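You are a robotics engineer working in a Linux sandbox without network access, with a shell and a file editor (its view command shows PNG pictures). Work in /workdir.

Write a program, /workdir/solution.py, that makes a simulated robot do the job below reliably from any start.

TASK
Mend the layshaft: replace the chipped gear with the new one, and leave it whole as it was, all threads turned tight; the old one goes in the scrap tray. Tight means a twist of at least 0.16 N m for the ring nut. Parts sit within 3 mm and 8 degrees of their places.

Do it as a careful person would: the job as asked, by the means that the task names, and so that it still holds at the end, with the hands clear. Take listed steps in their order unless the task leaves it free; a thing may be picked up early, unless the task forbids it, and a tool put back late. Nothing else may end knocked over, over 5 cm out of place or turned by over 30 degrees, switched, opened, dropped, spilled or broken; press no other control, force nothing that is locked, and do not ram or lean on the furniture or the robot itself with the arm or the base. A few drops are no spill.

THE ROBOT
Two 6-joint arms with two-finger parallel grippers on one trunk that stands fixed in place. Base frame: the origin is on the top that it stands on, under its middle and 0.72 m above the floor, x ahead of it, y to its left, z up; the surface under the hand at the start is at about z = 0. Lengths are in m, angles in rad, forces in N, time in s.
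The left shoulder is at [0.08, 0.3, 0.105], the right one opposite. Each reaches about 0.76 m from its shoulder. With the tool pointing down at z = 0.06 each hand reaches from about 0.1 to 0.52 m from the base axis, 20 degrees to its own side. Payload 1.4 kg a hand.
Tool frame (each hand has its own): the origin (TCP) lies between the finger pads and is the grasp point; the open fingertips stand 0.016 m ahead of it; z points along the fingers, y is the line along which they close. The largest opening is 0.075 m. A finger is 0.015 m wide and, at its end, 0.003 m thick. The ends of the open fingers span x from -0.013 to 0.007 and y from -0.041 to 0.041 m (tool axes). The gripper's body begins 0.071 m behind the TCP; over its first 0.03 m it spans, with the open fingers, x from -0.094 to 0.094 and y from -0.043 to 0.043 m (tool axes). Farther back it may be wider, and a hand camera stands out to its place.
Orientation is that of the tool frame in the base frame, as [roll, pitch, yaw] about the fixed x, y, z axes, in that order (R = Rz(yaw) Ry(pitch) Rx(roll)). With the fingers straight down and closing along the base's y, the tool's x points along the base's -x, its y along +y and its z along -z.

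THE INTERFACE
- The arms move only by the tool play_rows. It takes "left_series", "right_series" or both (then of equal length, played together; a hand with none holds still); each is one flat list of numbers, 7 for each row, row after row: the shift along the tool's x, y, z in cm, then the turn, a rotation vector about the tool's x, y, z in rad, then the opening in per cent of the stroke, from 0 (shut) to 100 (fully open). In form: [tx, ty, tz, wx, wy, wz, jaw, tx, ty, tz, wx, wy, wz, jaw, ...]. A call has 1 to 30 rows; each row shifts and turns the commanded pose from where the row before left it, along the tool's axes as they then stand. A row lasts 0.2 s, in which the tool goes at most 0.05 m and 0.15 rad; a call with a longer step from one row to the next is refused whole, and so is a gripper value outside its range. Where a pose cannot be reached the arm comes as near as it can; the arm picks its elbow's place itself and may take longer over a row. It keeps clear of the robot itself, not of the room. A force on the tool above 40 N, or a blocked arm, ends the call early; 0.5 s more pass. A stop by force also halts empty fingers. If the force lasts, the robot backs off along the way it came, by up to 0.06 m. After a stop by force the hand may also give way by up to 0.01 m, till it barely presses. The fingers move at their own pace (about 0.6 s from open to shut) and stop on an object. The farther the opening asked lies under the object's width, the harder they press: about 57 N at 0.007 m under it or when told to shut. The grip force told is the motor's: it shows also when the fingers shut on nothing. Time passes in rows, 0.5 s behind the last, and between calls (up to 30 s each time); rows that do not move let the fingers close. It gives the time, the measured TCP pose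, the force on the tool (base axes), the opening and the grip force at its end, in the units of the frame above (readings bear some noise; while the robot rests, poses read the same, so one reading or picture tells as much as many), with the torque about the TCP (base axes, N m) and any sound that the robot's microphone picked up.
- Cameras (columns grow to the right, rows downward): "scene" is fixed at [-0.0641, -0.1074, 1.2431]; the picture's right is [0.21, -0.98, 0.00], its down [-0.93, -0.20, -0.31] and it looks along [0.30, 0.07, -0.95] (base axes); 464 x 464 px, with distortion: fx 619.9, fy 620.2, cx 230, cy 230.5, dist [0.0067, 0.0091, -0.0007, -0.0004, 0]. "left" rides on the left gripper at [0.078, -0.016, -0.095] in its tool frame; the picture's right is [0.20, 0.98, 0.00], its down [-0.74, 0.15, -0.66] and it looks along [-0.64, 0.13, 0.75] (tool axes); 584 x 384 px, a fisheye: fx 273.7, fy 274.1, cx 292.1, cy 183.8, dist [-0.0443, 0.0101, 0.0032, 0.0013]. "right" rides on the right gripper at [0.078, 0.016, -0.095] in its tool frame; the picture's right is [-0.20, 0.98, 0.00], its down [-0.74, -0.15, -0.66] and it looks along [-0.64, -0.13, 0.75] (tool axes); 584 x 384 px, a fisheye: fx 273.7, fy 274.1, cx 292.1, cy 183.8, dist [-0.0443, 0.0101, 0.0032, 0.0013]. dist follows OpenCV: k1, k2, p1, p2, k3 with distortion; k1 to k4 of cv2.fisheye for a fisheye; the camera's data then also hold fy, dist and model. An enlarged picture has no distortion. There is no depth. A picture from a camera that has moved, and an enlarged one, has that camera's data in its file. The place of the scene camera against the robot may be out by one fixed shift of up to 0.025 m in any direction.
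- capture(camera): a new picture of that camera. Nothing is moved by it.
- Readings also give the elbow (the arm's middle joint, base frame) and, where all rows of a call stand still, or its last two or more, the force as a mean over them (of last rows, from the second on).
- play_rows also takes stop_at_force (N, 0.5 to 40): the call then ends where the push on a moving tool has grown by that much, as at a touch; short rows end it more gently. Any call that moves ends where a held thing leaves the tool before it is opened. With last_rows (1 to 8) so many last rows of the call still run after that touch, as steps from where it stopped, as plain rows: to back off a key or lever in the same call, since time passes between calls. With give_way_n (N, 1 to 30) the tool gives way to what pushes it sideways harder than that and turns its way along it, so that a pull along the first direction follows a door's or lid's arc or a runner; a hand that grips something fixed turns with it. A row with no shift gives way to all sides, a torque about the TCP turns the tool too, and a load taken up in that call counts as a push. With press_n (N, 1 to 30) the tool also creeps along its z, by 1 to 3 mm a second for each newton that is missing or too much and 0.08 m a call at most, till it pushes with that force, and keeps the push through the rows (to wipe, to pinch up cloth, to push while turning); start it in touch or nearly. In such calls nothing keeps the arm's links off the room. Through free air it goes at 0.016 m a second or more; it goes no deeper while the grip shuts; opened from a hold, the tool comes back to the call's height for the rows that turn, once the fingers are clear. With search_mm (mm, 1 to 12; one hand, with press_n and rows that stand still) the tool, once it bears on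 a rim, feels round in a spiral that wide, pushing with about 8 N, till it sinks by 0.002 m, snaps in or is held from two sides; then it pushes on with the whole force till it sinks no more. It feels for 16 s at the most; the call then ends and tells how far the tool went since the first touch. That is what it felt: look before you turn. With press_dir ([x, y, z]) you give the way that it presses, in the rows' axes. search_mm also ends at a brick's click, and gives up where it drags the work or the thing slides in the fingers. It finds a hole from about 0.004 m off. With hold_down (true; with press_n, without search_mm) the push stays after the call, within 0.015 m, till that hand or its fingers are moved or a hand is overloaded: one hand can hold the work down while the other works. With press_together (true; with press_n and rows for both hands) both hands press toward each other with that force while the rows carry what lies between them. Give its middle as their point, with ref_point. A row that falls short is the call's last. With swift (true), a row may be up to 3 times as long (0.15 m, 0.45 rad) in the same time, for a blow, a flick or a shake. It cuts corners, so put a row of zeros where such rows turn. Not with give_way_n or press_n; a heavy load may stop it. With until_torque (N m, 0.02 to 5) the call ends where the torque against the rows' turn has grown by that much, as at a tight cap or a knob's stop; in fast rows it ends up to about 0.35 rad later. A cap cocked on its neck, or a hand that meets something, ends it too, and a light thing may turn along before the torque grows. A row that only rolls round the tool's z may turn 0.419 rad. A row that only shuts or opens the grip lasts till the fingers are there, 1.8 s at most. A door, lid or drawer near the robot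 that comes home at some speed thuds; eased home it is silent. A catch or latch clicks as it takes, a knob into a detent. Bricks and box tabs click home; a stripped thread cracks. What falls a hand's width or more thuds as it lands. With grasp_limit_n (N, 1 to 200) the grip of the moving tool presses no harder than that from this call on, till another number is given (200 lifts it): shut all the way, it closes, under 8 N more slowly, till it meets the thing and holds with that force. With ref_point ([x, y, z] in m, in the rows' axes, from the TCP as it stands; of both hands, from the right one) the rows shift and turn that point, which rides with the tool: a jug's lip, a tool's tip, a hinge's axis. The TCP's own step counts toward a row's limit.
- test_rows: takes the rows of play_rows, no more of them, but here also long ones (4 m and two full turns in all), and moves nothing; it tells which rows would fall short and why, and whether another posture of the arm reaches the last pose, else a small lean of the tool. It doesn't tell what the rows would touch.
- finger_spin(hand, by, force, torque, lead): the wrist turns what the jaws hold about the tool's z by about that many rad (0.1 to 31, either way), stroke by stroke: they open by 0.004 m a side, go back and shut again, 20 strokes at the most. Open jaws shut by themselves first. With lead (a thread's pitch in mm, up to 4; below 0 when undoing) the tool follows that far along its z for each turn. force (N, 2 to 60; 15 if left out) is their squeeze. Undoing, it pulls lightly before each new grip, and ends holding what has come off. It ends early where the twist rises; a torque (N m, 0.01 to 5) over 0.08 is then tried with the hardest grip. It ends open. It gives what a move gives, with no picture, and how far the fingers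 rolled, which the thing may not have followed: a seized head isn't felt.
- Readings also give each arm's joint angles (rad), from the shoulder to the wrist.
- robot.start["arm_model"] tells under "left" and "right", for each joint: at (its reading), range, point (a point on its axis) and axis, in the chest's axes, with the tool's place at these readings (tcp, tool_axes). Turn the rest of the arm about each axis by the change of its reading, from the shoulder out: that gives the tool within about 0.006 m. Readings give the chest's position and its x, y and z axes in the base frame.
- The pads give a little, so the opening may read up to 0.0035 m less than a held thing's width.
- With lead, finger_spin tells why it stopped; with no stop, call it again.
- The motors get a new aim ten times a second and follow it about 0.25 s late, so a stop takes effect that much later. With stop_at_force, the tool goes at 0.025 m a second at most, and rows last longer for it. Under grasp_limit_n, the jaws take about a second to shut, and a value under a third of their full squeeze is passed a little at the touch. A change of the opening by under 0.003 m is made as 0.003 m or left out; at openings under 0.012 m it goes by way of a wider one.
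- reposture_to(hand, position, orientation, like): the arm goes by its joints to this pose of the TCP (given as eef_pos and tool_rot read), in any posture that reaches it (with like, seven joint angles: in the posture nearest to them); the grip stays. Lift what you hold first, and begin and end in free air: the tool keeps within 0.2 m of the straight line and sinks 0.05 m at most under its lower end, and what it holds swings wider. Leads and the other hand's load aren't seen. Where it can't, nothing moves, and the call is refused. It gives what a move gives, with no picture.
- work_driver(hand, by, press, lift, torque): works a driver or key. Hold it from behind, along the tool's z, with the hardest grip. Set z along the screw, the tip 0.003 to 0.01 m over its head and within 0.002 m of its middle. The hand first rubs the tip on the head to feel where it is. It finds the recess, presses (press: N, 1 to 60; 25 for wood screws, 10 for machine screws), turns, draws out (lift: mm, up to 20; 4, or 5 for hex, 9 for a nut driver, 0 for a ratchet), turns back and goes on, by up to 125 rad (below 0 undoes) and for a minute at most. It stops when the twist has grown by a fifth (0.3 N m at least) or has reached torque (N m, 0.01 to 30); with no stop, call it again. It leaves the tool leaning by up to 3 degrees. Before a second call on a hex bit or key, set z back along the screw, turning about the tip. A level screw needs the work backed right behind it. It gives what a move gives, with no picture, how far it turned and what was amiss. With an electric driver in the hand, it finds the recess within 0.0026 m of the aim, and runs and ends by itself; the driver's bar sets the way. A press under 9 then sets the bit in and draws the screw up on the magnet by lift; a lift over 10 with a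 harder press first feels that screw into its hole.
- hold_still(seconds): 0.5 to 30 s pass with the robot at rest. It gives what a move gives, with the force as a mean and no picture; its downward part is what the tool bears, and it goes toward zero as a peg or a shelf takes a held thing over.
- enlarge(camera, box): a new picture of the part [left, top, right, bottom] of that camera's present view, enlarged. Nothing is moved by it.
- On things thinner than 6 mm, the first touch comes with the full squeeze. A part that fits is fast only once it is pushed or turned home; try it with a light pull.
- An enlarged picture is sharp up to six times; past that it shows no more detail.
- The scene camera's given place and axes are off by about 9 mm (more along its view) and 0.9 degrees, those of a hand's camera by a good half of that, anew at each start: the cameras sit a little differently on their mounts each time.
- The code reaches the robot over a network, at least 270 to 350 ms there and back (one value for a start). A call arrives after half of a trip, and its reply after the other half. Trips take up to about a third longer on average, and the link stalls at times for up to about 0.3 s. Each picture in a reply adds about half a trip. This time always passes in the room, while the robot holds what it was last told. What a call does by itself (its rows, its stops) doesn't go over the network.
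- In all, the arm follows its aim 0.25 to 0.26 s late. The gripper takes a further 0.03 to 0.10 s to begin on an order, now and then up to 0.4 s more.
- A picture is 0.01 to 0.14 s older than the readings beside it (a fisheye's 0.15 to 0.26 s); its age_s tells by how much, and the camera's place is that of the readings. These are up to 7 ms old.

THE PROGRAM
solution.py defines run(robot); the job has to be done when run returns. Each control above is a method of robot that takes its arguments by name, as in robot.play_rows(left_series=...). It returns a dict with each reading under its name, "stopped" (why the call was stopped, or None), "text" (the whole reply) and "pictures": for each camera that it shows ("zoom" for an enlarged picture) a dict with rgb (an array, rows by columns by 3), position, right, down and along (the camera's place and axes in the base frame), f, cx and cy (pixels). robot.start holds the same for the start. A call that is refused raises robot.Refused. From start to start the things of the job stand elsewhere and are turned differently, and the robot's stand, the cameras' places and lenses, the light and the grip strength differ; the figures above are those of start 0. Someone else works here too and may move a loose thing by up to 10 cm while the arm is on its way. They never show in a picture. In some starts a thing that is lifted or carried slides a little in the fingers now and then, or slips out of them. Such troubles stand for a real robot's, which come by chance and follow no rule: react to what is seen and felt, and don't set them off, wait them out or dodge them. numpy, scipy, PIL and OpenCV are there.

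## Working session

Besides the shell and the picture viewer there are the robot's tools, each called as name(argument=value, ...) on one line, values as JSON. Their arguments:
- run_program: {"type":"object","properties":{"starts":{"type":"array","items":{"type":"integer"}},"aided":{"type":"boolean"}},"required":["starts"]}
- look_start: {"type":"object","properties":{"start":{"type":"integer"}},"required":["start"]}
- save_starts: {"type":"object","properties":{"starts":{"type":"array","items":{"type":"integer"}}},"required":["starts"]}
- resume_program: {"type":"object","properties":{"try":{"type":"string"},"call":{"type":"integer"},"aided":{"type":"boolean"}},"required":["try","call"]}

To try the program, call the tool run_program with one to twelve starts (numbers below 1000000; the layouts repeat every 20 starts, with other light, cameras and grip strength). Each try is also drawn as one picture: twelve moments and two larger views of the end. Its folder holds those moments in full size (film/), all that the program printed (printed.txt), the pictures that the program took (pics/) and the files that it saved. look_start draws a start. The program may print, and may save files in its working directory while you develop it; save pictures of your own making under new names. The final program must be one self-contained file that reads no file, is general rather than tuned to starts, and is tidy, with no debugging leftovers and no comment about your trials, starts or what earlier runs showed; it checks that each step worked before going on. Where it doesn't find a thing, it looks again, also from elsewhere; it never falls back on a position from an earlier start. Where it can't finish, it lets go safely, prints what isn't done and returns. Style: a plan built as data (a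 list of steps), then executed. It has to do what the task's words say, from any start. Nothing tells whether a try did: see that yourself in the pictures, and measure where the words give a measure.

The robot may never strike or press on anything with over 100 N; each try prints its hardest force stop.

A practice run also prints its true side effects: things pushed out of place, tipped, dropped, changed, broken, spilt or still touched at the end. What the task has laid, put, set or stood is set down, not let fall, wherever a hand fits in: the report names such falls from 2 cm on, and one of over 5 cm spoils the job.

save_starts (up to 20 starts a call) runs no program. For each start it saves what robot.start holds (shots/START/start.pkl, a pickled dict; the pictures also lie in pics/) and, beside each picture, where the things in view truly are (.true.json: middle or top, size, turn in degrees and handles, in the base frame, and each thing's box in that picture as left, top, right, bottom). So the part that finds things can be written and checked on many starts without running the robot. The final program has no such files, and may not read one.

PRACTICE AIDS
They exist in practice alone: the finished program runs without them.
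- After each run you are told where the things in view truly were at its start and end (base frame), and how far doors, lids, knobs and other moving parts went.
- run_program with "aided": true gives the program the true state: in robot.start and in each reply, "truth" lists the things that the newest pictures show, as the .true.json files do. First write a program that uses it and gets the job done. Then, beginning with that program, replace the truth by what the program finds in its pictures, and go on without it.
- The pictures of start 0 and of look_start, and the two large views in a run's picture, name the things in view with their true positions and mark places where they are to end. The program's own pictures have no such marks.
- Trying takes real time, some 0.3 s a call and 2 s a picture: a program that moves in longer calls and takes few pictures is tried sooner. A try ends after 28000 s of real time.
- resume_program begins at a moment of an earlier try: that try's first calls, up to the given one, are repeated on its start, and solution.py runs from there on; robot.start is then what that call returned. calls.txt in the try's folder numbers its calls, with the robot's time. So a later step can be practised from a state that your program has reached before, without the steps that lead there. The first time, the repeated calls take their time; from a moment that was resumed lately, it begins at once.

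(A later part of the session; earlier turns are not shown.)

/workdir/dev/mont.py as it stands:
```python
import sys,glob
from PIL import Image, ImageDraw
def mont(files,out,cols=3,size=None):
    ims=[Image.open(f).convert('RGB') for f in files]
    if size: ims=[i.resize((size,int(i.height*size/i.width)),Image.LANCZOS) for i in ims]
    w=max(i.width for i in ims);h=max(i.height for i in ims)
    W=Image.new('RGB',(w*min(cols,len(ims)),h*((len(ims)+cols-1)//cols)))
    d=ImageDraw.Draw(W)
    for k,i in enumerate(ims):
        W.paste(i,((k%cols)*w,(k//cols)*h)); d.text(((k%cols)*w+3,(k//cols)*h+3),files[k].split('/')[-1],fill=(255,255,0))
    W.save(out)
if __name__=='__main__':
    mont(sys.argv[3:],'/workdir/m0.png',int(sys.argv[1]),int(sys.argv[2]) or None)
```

View /workdir/m0.png

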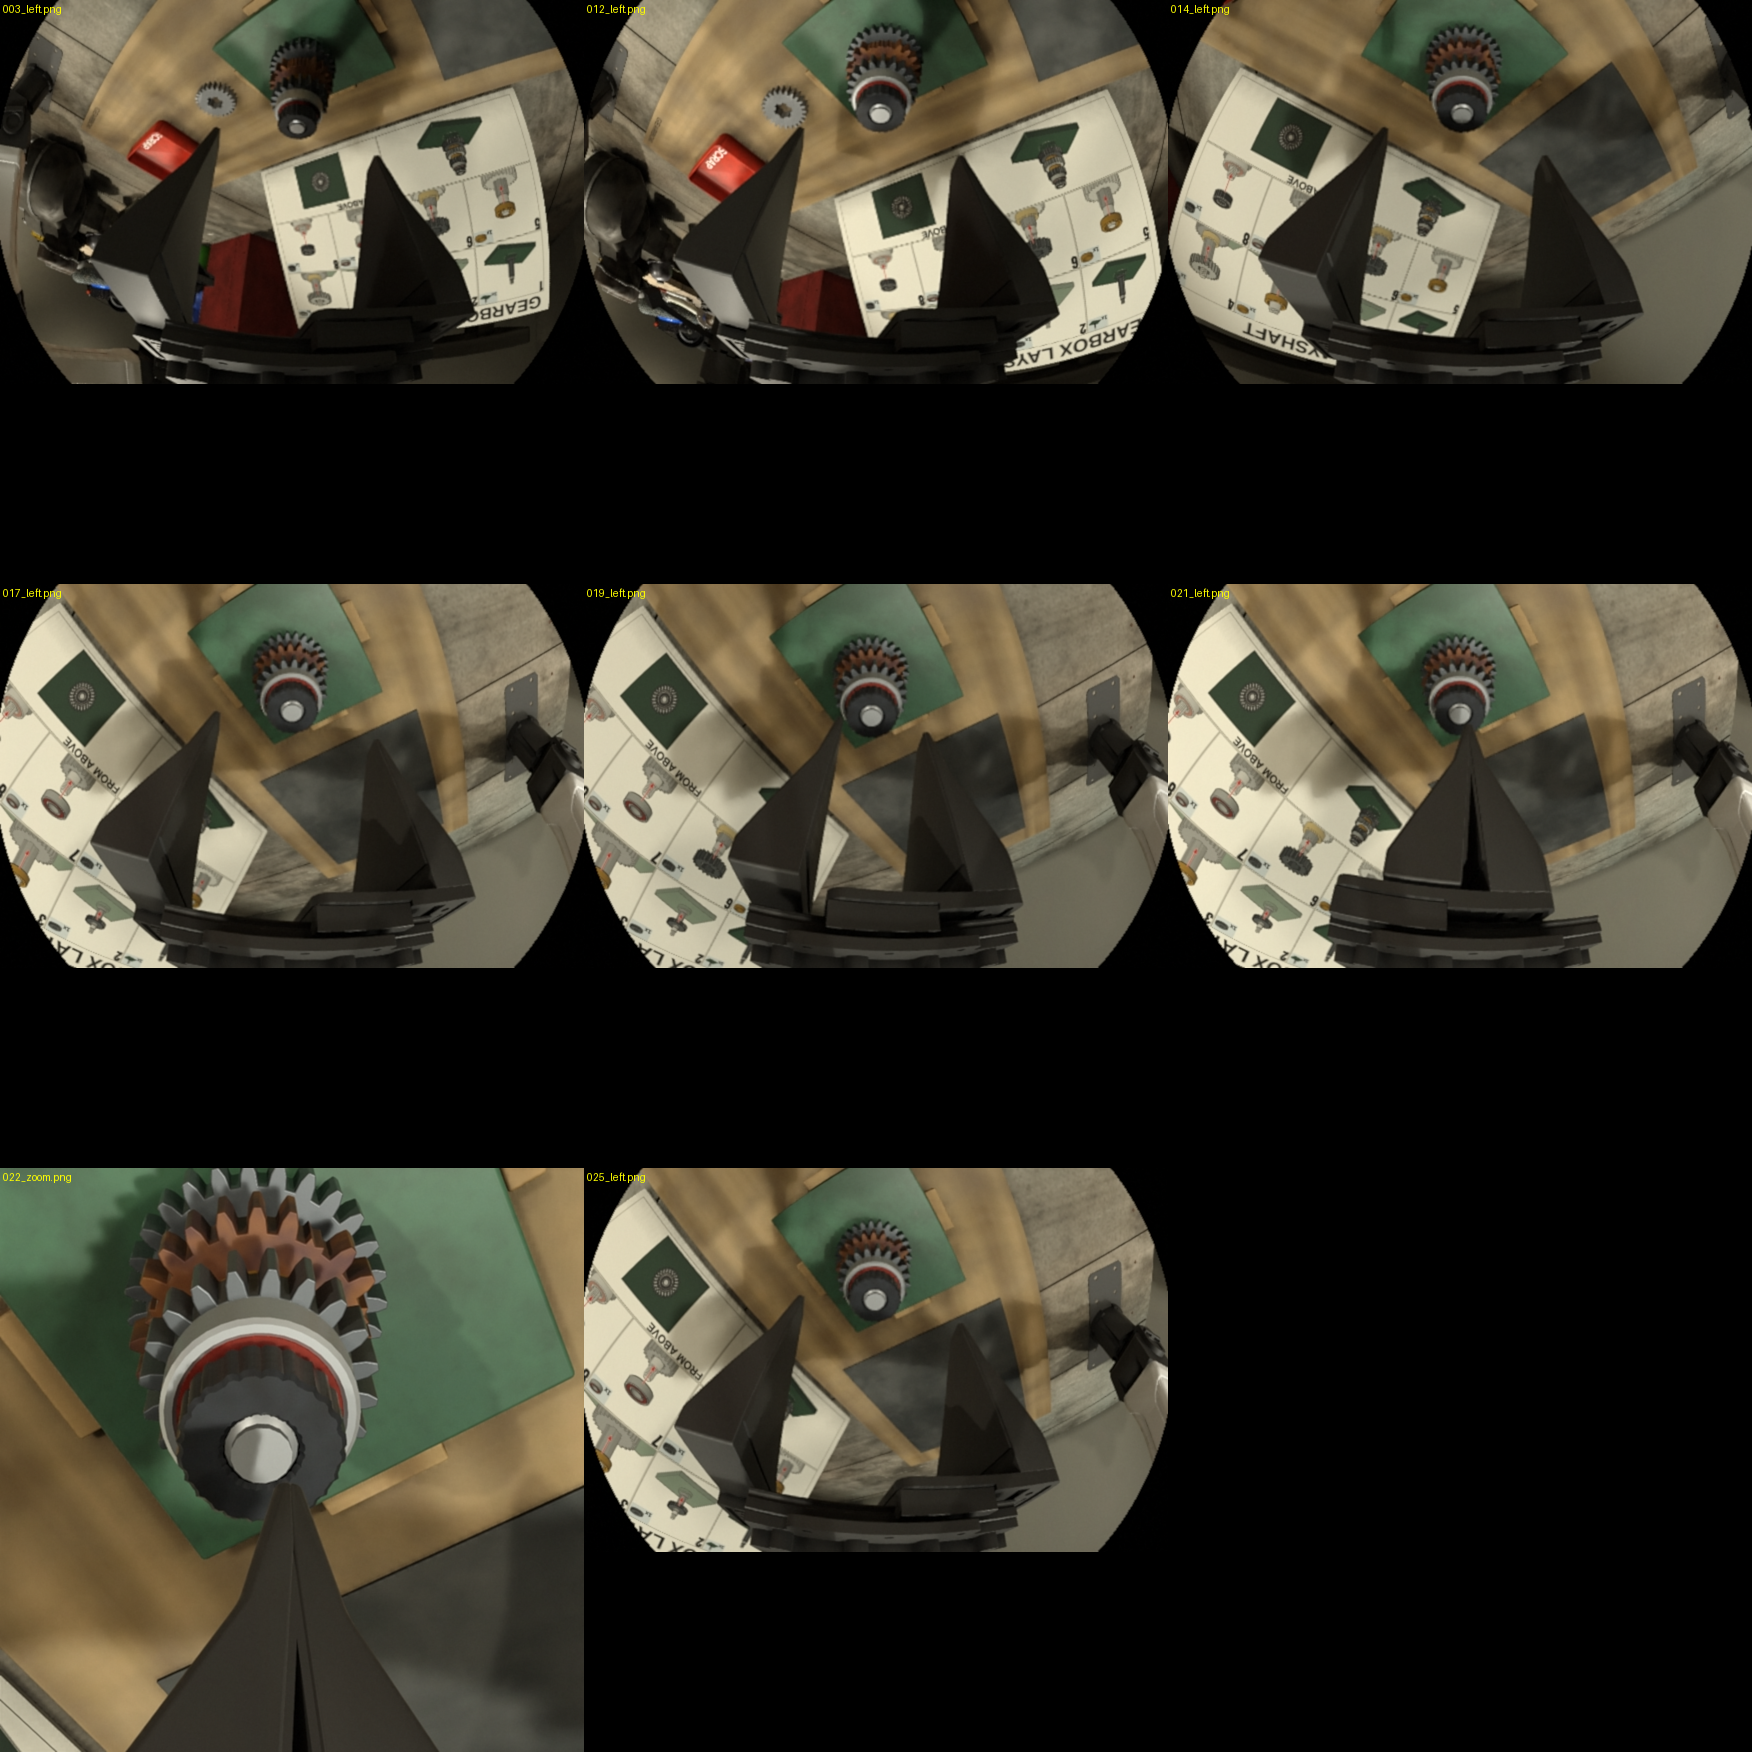

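View /workdir/runs/004_start3/film.png

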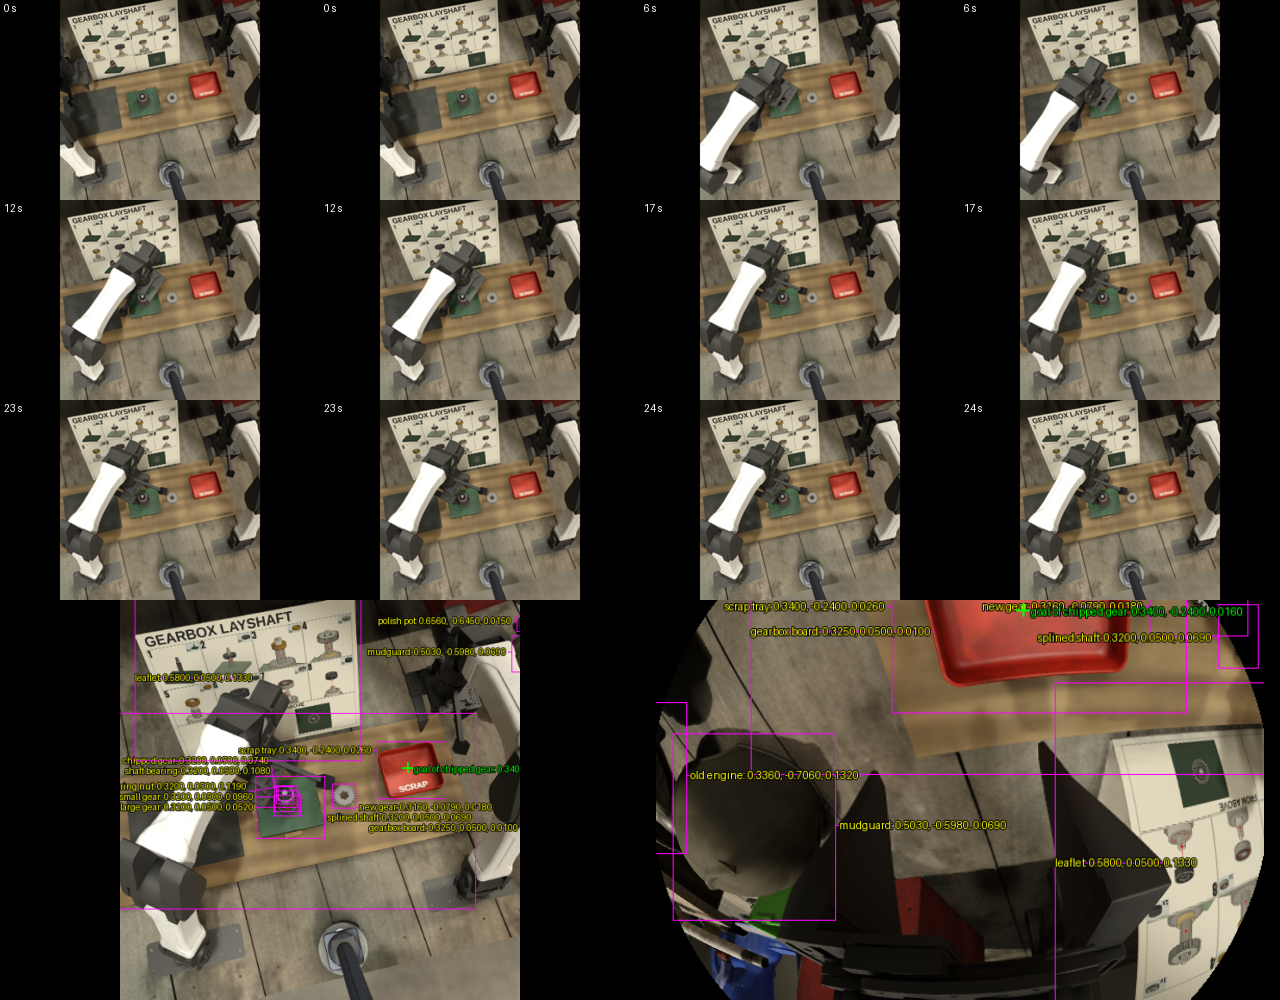

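```bash
cd /workdir; python3 -c "
import json
for i in range(20):
    T={}
    for c in ['scene','left','right']:
        for t in json.load(open(f'shots/{i}/pics/000_{c}.true.json'))['things']:
            if 'centre' in t: T[t['name']]=t
    print(i,[(T[n]['centre'][2],T[n]['size'][0],T[n]['yaw']) for n in ('large gear','chipped gear','small gear','shaft bearing','ring nut')],T['new gear']['size'])
" | sort -k2 | uniq -c -f1
cat > dev/base0.py <<'EOF'
import numpy as np, time, pickle
from scipy.spatial.transform import Rotation as Rot
def tool(yaw,pitch=0):
    D=np.diag([-1.,1,-1])
    return Rot.from_euler('z',np.radians(yaw)).as_matrix()@Rot.from_euler('y',-np.radians(pitch)).as_matrix()@D
class H:
    def __init__(s,robot,side):
        s.r=robot;s.side=side;s.last=robot.start;s.jaw=100
    def pose(s):
        return np.array(s.last[s.side+'_eef_pos']),Rot.from_euler('xyz',s.last[s.side+'_tool_rot']).as_matrix()
    def move(s,p,R,jaw=None,step=0.025,quiet=False,**kw):
        jaw=s.jaw if jaw is None else jaw
        p0,R0=s.pose()
        w=Rot.from_matrix(R0.T@R).as_rotvec()
        n=int(max(1,np.ceil(np.linalg.norm(p-p0)/step),np.ceil(np.linalg.norm(w)/0.12)))
        rows=[];Rk=R0
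        for k in range(n):
            rows+=list(Rk.T@(p-p0)/n*100)+list(w/n)+[jaw]
            Rk=Rk@Rot.from_rotvec(w/n).as_matrix()
        s.last=s.r.play_rows(**{s.side+'_series':[float(x) for x in rows]},**kw)
        s.jaw=jaw
        a,b=s.pose()
        if not quiet: print('move',n,'t',s.last['time'],'err',np.round((a-p)*1000,1),np.round(np.degrees(Rot.from_matrix(b@R.T).as_rotvec()),2),s.last['stopped'],s.last[s.side+'_force'],s.last[s.side+'_wrist_torque'],s.last[s.side+'_joint angles'])
        return s.last
EOF
cat dev/base0.py > solution.py; cat >> solution.py <<'EOF'
def run(robot):
    T={t['name']:t for t in robot.start['truth'] if 'centre' in t}
    S=np.array(T['splined shaft']['centre']);S[2]=0
    side='left' if S[1]>=0 else 'right'; sg=1 if side=='left' else -1
    h=H(robot,side)
    log=[]
    def cap(tag,box=[170,0,410,240]):
        r=robot.capture(camera=side)
        z=robot.enlarge(camera=side,box=box)
        log.append((tag,h.last,r['pictures'][side],z['pictures']['zoom']))
    h.move(np.r_[0.36,0.25*sg,0.19],tool(-30*sg,20))
    for j in (100,66,33,0):
        h.move(*h.pose(),jaw=j);cap('f%d'%j,[180,90,420,330])
    h.move(S+[0,0,0.18],tool(-45*sg,15),jaw=100);cap('a')
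    for yaw,pitch,z in ((-45,10,.16),(-45,0,.145),(-20,0,.145),(10,0,.148),(40,0,.15),(65,0,.15),(40,0,.15),(10,0,.148),(-20,0,.145),(-45,0,.145),(-80,0,.145),(-110,0,.15),(-140,0,.15),(-110,0,.15),(-80,0,.145),(-45,20,.16),(-45,35,.16),(-45,20,.16)):
        h.move(S+[0,0,z],tool(yaw*sg,pitch));cap('p')
    for d in ([.01,0,0],[0,.01,0],[0,0,.01],[-.01,0,0],[0,-.01,0],[0,0,-.01]):
        h.move(S+[0,0,.16]+d,tool(-45*sg,20),quiet=True);h.move(S+[0,0,.16],tool(-45*sg,20));cap('b')
    for k in range(8):
        p,R=h.pose();h.move(p+[0.0005,0,0],R)
    for k in range(8):
        p,R=h.pose();h.move(p+[-0.0005,0,0],R)
    pickle.dump((robot.start,log),open('log.pkl','wb'))
EOF
```

```text
     20 0 [(0.052, 0.057, -90.0), (0.074, 0.051, -90.0), (0.096, 0.043, -90.0), (0.108, 0.035, -90.0), (0.119, 0.028, -90.0)] [0.051, 0.051, 0.012]
```

run_program(starts=[3,8], aided=true)

```text
start 3: the program ran to its end; ended at 100 s after 110 calls; force stops 0; side effects: none; picture: runs/005_start3/film.png
truly, at the start (base frame, m): large gear middle [0.32, 0.05, 0.052], turned -90.0 degrees; new gear middle [0.316, -0.079, 0.018], turned -116.0 degrees; small gear middle [0.32, 0.05, 0.096], turned -90.0 degrees; bronze spacer middle [0.32, 0.05, 0.063], turned -90.0 degrees; shaft bearing middle [0.32, 0.05, 0.108], turned -90.0 degrees; ring nut middle [0.32, 0.05, 0.119], turned -90.0 degrees; chipped gear middle [0.32, 0.05, 0.074], turned -90.0 degrees; scrap tray top [0.34, -0.24, 0.016], turned -90.0 degrees; scrap tray middle [0.34, -0.24, 0.026], turned -90.0 degrees; gearbox board middle [0.325, 0.05, 0.01], turned -90.0 degrees; splined shaft middle [0.32, 0.05, 0.069], turned -90.0 degrees; leaflet middle [0.58, 0.05, 0.133], turned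 -90.0 degrees; mudguard middle [0.503, -0.598, 0.069], turned -90.0 degrees; old engine middle [0.336, -0.706, 0.132], turned -90.0 degrees; polish pot middle [0.656, -0.645, 0.015], turned -90.0 degrees
truly, at the end (base frame, m): large gear middle [0.32, 0.05, 0.052], turned -90.0 degrees; new gear middle [0.316, -0.079, 0.018], turned -116.0 degrees; small gear middle [0.32, 0.05, 0.096], turned -90.0 degrees; bronze spacer middle [0.32, 0.05, 0.085], turned -90.0 degrees; shaft bearing middle [0.32, 0.05, 0.108], turned -90.0 degrees; ring nut middle [0.32, 0.05, 0.119], turned -90.0 degrees; chipped gear middle [0.32, 0.05, 0.074], turned -90.0 degrees; scrap tray top [0.34, -0.24, 0.016], turned -90.0 degrees; splined shaft middle [0.32, 0.05, 0.069], turned -90.0 degrees; scrap tray middle [0.34, -0.24, 0.026], turned -90.0 degrees; gearbox board middle [0.325, 0.05, 0.01], turned -90.0 degrees; leaflet middle [0.58, 0.05, 0.133], turned -90.0 degrees; mudguard middle [0.503, -0.598, 0.069], turned -90.0 degrees; old engine middle [0.336, -0.706, 0.132], turned -90.0 degrees; polish pot middle [0.656, -0.645, 0.015], turned -90.0 degrees
19 0.36] None [2.9, -3.9, 2.9] [0.01, -0.03, 0.04] [0.766, 0.197, 0.0, 1.47, 1.129, 1.566, -0.01]
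move 1 t 81.8 err [ 1.3 -0.1 -0.2] [-0.3  -0.42  0.14] None [-3.0, 2.7, -3.6] [-0.05, -0.09, 0.02] [0.763, 0.187, 0.0, 1.482, 1.117, 1.566, -0.019]
move 1 t 83.9 err [-0.5 -0.4  0.8] [-0.04 -0.04  0.  ] None [-2.9, 1.5, -2.0] [-0.02, -0.05, 0.0] [0.764, 0.188, 0.0, 1.477, 1.119, 1.566, -0.019]
move 1 t 84.9 err [ 0.5 -0.5  0.6] [0. 0. 0.] None [-3.0, 3.7, -3.3] [-0.04, -0.04, 0.05] [0.763, 0.19, 0.0, 1.473, 1.119, 1.566, -0.019]
move 1 t 85.9 err [-0.5  0.   0. ] [0. 0. 0.] None [-3.8, 2.9, -2.7] [-0.02, -0.04, 0.0] [0.763, 0.19, 0.0, 1.473, 1.119, 1.566, -0.019]
move 1 t 87.0 err [-0.4  0.7 -0.1] [0.   0.   0.11] None [-2.7, 1.3, -1.5] [0.02, -0.07, 0.03] [0.761, 0.19, 0.0, 1.473, 1.121, 1.566, -0.019]
move 1 t 88.1 err [0.7 0.6 0.6] [0. 0. 0.] None [-3.4, 3.3, -2.6] [-0.01, -0.05, 0.01] [0.757, 0.19, 0.0, 1.47, 1.121, 1.564, -0.023]
move 1 t 89.1 err [ 0.3 -0.4  0.3] [-0.08 -0.08  0.  ] None [-5.0, 3.2, -3.3] [-0.03, -0.06, 0.07] [0.757, 0.195, 0.0, 1.464, 1.122, 1.564, -0.023]
move 1 t 90.1 err [-0.4 -0.1  0. ] [0. 0. 0.] None [-3.4, 2.3, -2.3] [0.02, -0.05, 0.04] [0.757, 0.195, 0.0, 1.464, 1.122, 1.564, -0.023]
move 1 t 91.2 err [-0.5  0.   0.1] [0. 0. 0.] None [-3.8, 1.9, -2.8] [0.0, -0.05, 0.06] [0.757, 0.195, 0.0, 1.463, 1.122, 1.564, -0.023]
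move 1 t 92.3 err [ 0.5  0.  -0.1] [0. 0. 0.] None [-2.4, 1.4, -1.6] [-0.02, -0.05, 0.04] [0.757, 0.195, 0.0, 1.463, 1.122, 1.564, -0.023]
move 1 t 93.3 err [-0.1  0.  -0.4] [ 0.08  0.08 -0.  ] None [2.1, -1.5, 3.6] [-0.02, -0.01, 0.02] [0.757, 0.194, 0.0, 1.466, 1.122, 1.566, -0.023]
move 1 t 94.3 err [ 0.5  0.1 -0.1] [0. 0. 0.] None [0.9, -2.6, 0.7] [-0.04, -0.05, 0.05] [0.757, 0.194, 0.0, 1.466, 1.122, 1.564, -0.023]
move 1 t 95.4 err [0.6 0.1 0. ] [0. 0. 0.] None [1.0, -0.9, 1.3] [-0.02, -0.03, 0.05] [0.757, 0.194, 0.0, 1.466, 1.122, 1.564, -0.023]
move 1 t 96.4 err [-0.7  0.3 -0.9] [ 0.12  0.12 -0.11] None [3.2, -3.3, 2.3] [-0.02, -0.01, 0.02] [0.761, 0.192, 0.0, 1.471, 1.122, 1.566, -0.023]
move 1 t 97.5 err [ 0.4  0.  -0.1] [ 0.08  0.08 -0.  ] None [4.2, -2.3, 2.2] [0.04, -0.06, 0.03] [0.761, 0.192, 0.0, 1.471, 1.122, 1.564, -0.023]
move 1 t 98.6 err [0.5 0.  0. ] [0. 0. 0.] None [2.2, -2.7, 1.1] [0.02, -0.04, 0.03] [0.761, 0.192, 0.0, 1.471, 1.122, 1.564, -0.023]
move 1 t 99.7 err [-1.1 -0.3 -0.5] [ 0.04  0.04 -0.17] None [3.6, -2.2, 2.5] [0.04, -0.02, -0.01] [0.763, 0.19, 0.0, 1.475, 1.122, 1.566, -0.023]

start 8: the program ran to its end; ended at 92 s after 110 calls; force stops 0; side effects: none; picture: runs/005_start8/film.png
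truly, at the start (base frame, m): large gear middle [0.27, -0.05, 0.052], turned -90.0 degrees; new gear middle [0.306, -0.187, 0.018], turned 165.0 degrees; small gear middle [0.27, -0.05, 0.096], turned -90.0 degrees; shaft bearing middle [0.27, -0.05, 0.108], turned -90.0 degrees; ring nut middle [0.27, -0.05, 0.119], turned -90.0 degrees; chipped gear middle [0.27, -0.05, 0.074], turned -90.0 degrees; scrap tray top [0.29, -0.34, 0.016], turned -90.0 degrees; scrap tray middle [0.29, -0.34, 0.026], turned -90.0 degrees; leaflet middle [0.545, -0.073, 0.133], turned -87.0 degrees; splined shaft middle [0.27, -0.05, 0.069], turned -90.0 degrees; gearbox board middle [0.275, -0.05, 0.01], turned -90.0 degrees; mudguard middle [0.453, -0.698, 0.069], turned -90.0 degrees
truly, at the end (base frame, m): large gear middle [0.27, -0.05, 0.052], turned -90.0 degrees; new gear middle [0.306, -0.187, 0.018], turned 165.0 degrees; small gear middle [0.27, -0.05, 0.096], turned -90.0 degrees; bronze spacer middle [0.27, -0.05, 0.085], turned -90.0 degrees; shaft bearing middle [0.27, -0.05, 0.108], turned -90.0 degrees; ring nut middle [0.27, -0.05, 0.119], turned -90.0 degrees; chipped gear middle [0.27, -0.05, 0.074], turned -90.0 degrees; splined shaft middle [0.27, -0.05, 0.069], turned -90.0 degrees; gearbox board middle [0.275, -0.05, 0.01], turned -90.0 degrees; leaflet middle [0.545, -0.073, 0.133], turned -87.0 degrees; scrap tray middle [0.29, -0.34, 0.026], turned -90.0 degrees
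 [-0.1  0.4  0.4] [0.29 0.14 0.58] None [-1.7, -2.3, -1.1] [-0.02, 0.05, 0.09] [0.874, 0.058, 0.0, 1.623, 1.11, 1.593, 0.077]
move 1 t 75.3 err [ 0.9  0.6 -2.2] [ 0.1  -0.22 -0.02] None [0.3, -2.0, -1.7] [0.04, 0.02, 0.08] [0.876, 0.059, 0.0, 1.632, 1.1, 1.604, 0.086]
move 1 t 77.2 err [-0.3  0.8  0.6] [ 0.08 -0.08  0.  ] None [-0.1, -0.7, -3.0] [0.07, 0.0, 0.04] [0.878, 0.061, 0.0, 1.63, 1.1, 1.604, 0.087]
move 1 t 78.2 err [ 0.3 -0.3  0.9] [ 0.04 -0.04 -0.11] None [2.6, 2.6, 2.0] [0.02, 0.01, 0.02] [0.874, 0.061, 0.0, 1.627, 1.101, 1.604, 0.086]
move 1 t 79.2 err [0.  0.1 0. ] [-0.    0.   -0.11] None [-2.6, -2.7, -2.5] [0.03, -0.01, 0.01] [0.874, 0.063, 0.0, 1.623, 1.101, 1.604, 0.086]
move 1 t 80.2 err [-0.5  0.1  0. ] [0. 0. 0.] None [-2.1, -2.5, -1.9] [0.05, -0.03, 0.03] [0.874, 0.063, 0.0, 1.623, 1.101, 1.604, 0.086]
move 1 t 81.1 err [ 1.  -0.3  0. ] [ 0.    0.   -0.06] None [-3.3, -3.1, -2.9] [0.05, -0.01, -0.03] [0.871, 0.065, 0.0, 1.621, 1.101, 1.604, 0.086]
move 1 t 82.1 err [-0.5  0.   0. ] [0. 0. 0.] None [-2.9, -2.5, -2.5] [0.05, 0.02, 0.0] [0.871, 0.065, 0.0, 1.621, 1.101, 1.604, 0.086]
move 1 t 83.1 err [-0.4  0.   0.1] [0. 0. 0.] None [-2.7, -2.6, -1.8] [0.05, 0.0, 0.01] [0.871, 0.065, 0.0, 1.62, 1.101, 1.604, 0.086]
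move 1 t 84.1 err [ 0.8 -0.2  0.6] [ 0.08 -0.08 -0.17] None [-4.0, -2.5, -3.4] [0.05, -0.01, -0.03] [0.867, 0.068, 0.0, 1.616, 1.101, 1.604, 0.084]
move 1 t 85.1 err [0.2 0.1 0.1] [-0.08  0.08  0.06] None [-1.5, -1.6, -1.8] [0.04, 0.0, -0.01] [0.867, 0.068, 0.0, 1.616, 1.103, 1.604, 0.084]
move 1 t 86.0 err [0.3 0.1 0.1] [ 0.08 -0.08  0.  ] None [-0.8, -2.2, -1.5] [0.06, 0.0, 0.0] [0.869, 0.068, 0.0, 1.616, 1.103, 1.604, 0.084]
move 1 t 87.0 err [-0.3  0.6 -0.9] [-0.08  0.08  0.23] None [1.7, 1.4, 2.5] [0.03, -0.01, 0.06] [0.871, 0.068, 0.0, 1.618, 1.103, 1.604, 0.084]
move 1 t 88.0 err [0.4 0.1 0.1] [0. 0. 0.] None [1.1, 0.6, 0.6] [0.03, -0.01, 0.01] [0.873, 0.068, 0.0, 1.618, 1.103, 1.604, 0.084]
move 1 t 89.0 err [0.5 0.  0. ] [0. 0. 0.] None [1.4, 0.7, 0.7] [0.04, -0.02, 0.02] [0.873, 0.066, 0.0, 1.618, 1.103, 1.604, 0.084]
move 1 t 90.0 err [-1.1 -0.1 -0.2] [-0.08  0.08  0.06] None [3.0, 2.6, 1.5] [0.05, 0.0, 0.0] [0.874, 0.065, 0.0, 1.621, 1.103, 1.604, 0.086]
move 1 t 91.0 err [0.5 0.  0. ] [0. 0. 0.] None [2.3, 3.3, 1.5] [0.02, 0.03, 0.05] [0.874, 0.065, 0.0, 1.621, 1.103, 1.604, 0.086]
move 1 t 91.9 err [ 0.4 -0.1  0. ] [0. 0. 0.] None [2.4, 2.8, 1.4] [0.02, 0.0, 0.04] [0.874, 0.065, 0.0, 1.621, 1.103, 1.604, 0.086]
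```

```bash
cd /workdir
python3 - <<'EOF'
import pickle,cv2,numpy as np
ims=[]
for s in (3,8):
    st,log=pickle.load(open(f'runs/005_start{s}/log.pkl','rb'))
    for k in (0,3,8): ims.append(log[k][3]['rgb'])
    print([ (l[0],l[1]['left_width'],l[1]['right_width']) for l in log[:4]])
cv2.imwrite('m0.png',np.vstack([np.hstack(ims[:3]),np.hstack(ims[3:])])[...,::-1])
EOF
```

```text
[('f100', 0.0751, 0.0751), ('f66', 0.0499, 0.0751), ('f33', 0.0249, 0.0751), ('f0', 0.0, 0.0751)]
[('f100', 0.0749, 0.0749), ('f66', 0.0749, 0.0502), ('f33', 0.0749, 0.0251), ('f0', 0.0749, 0.0)]
```

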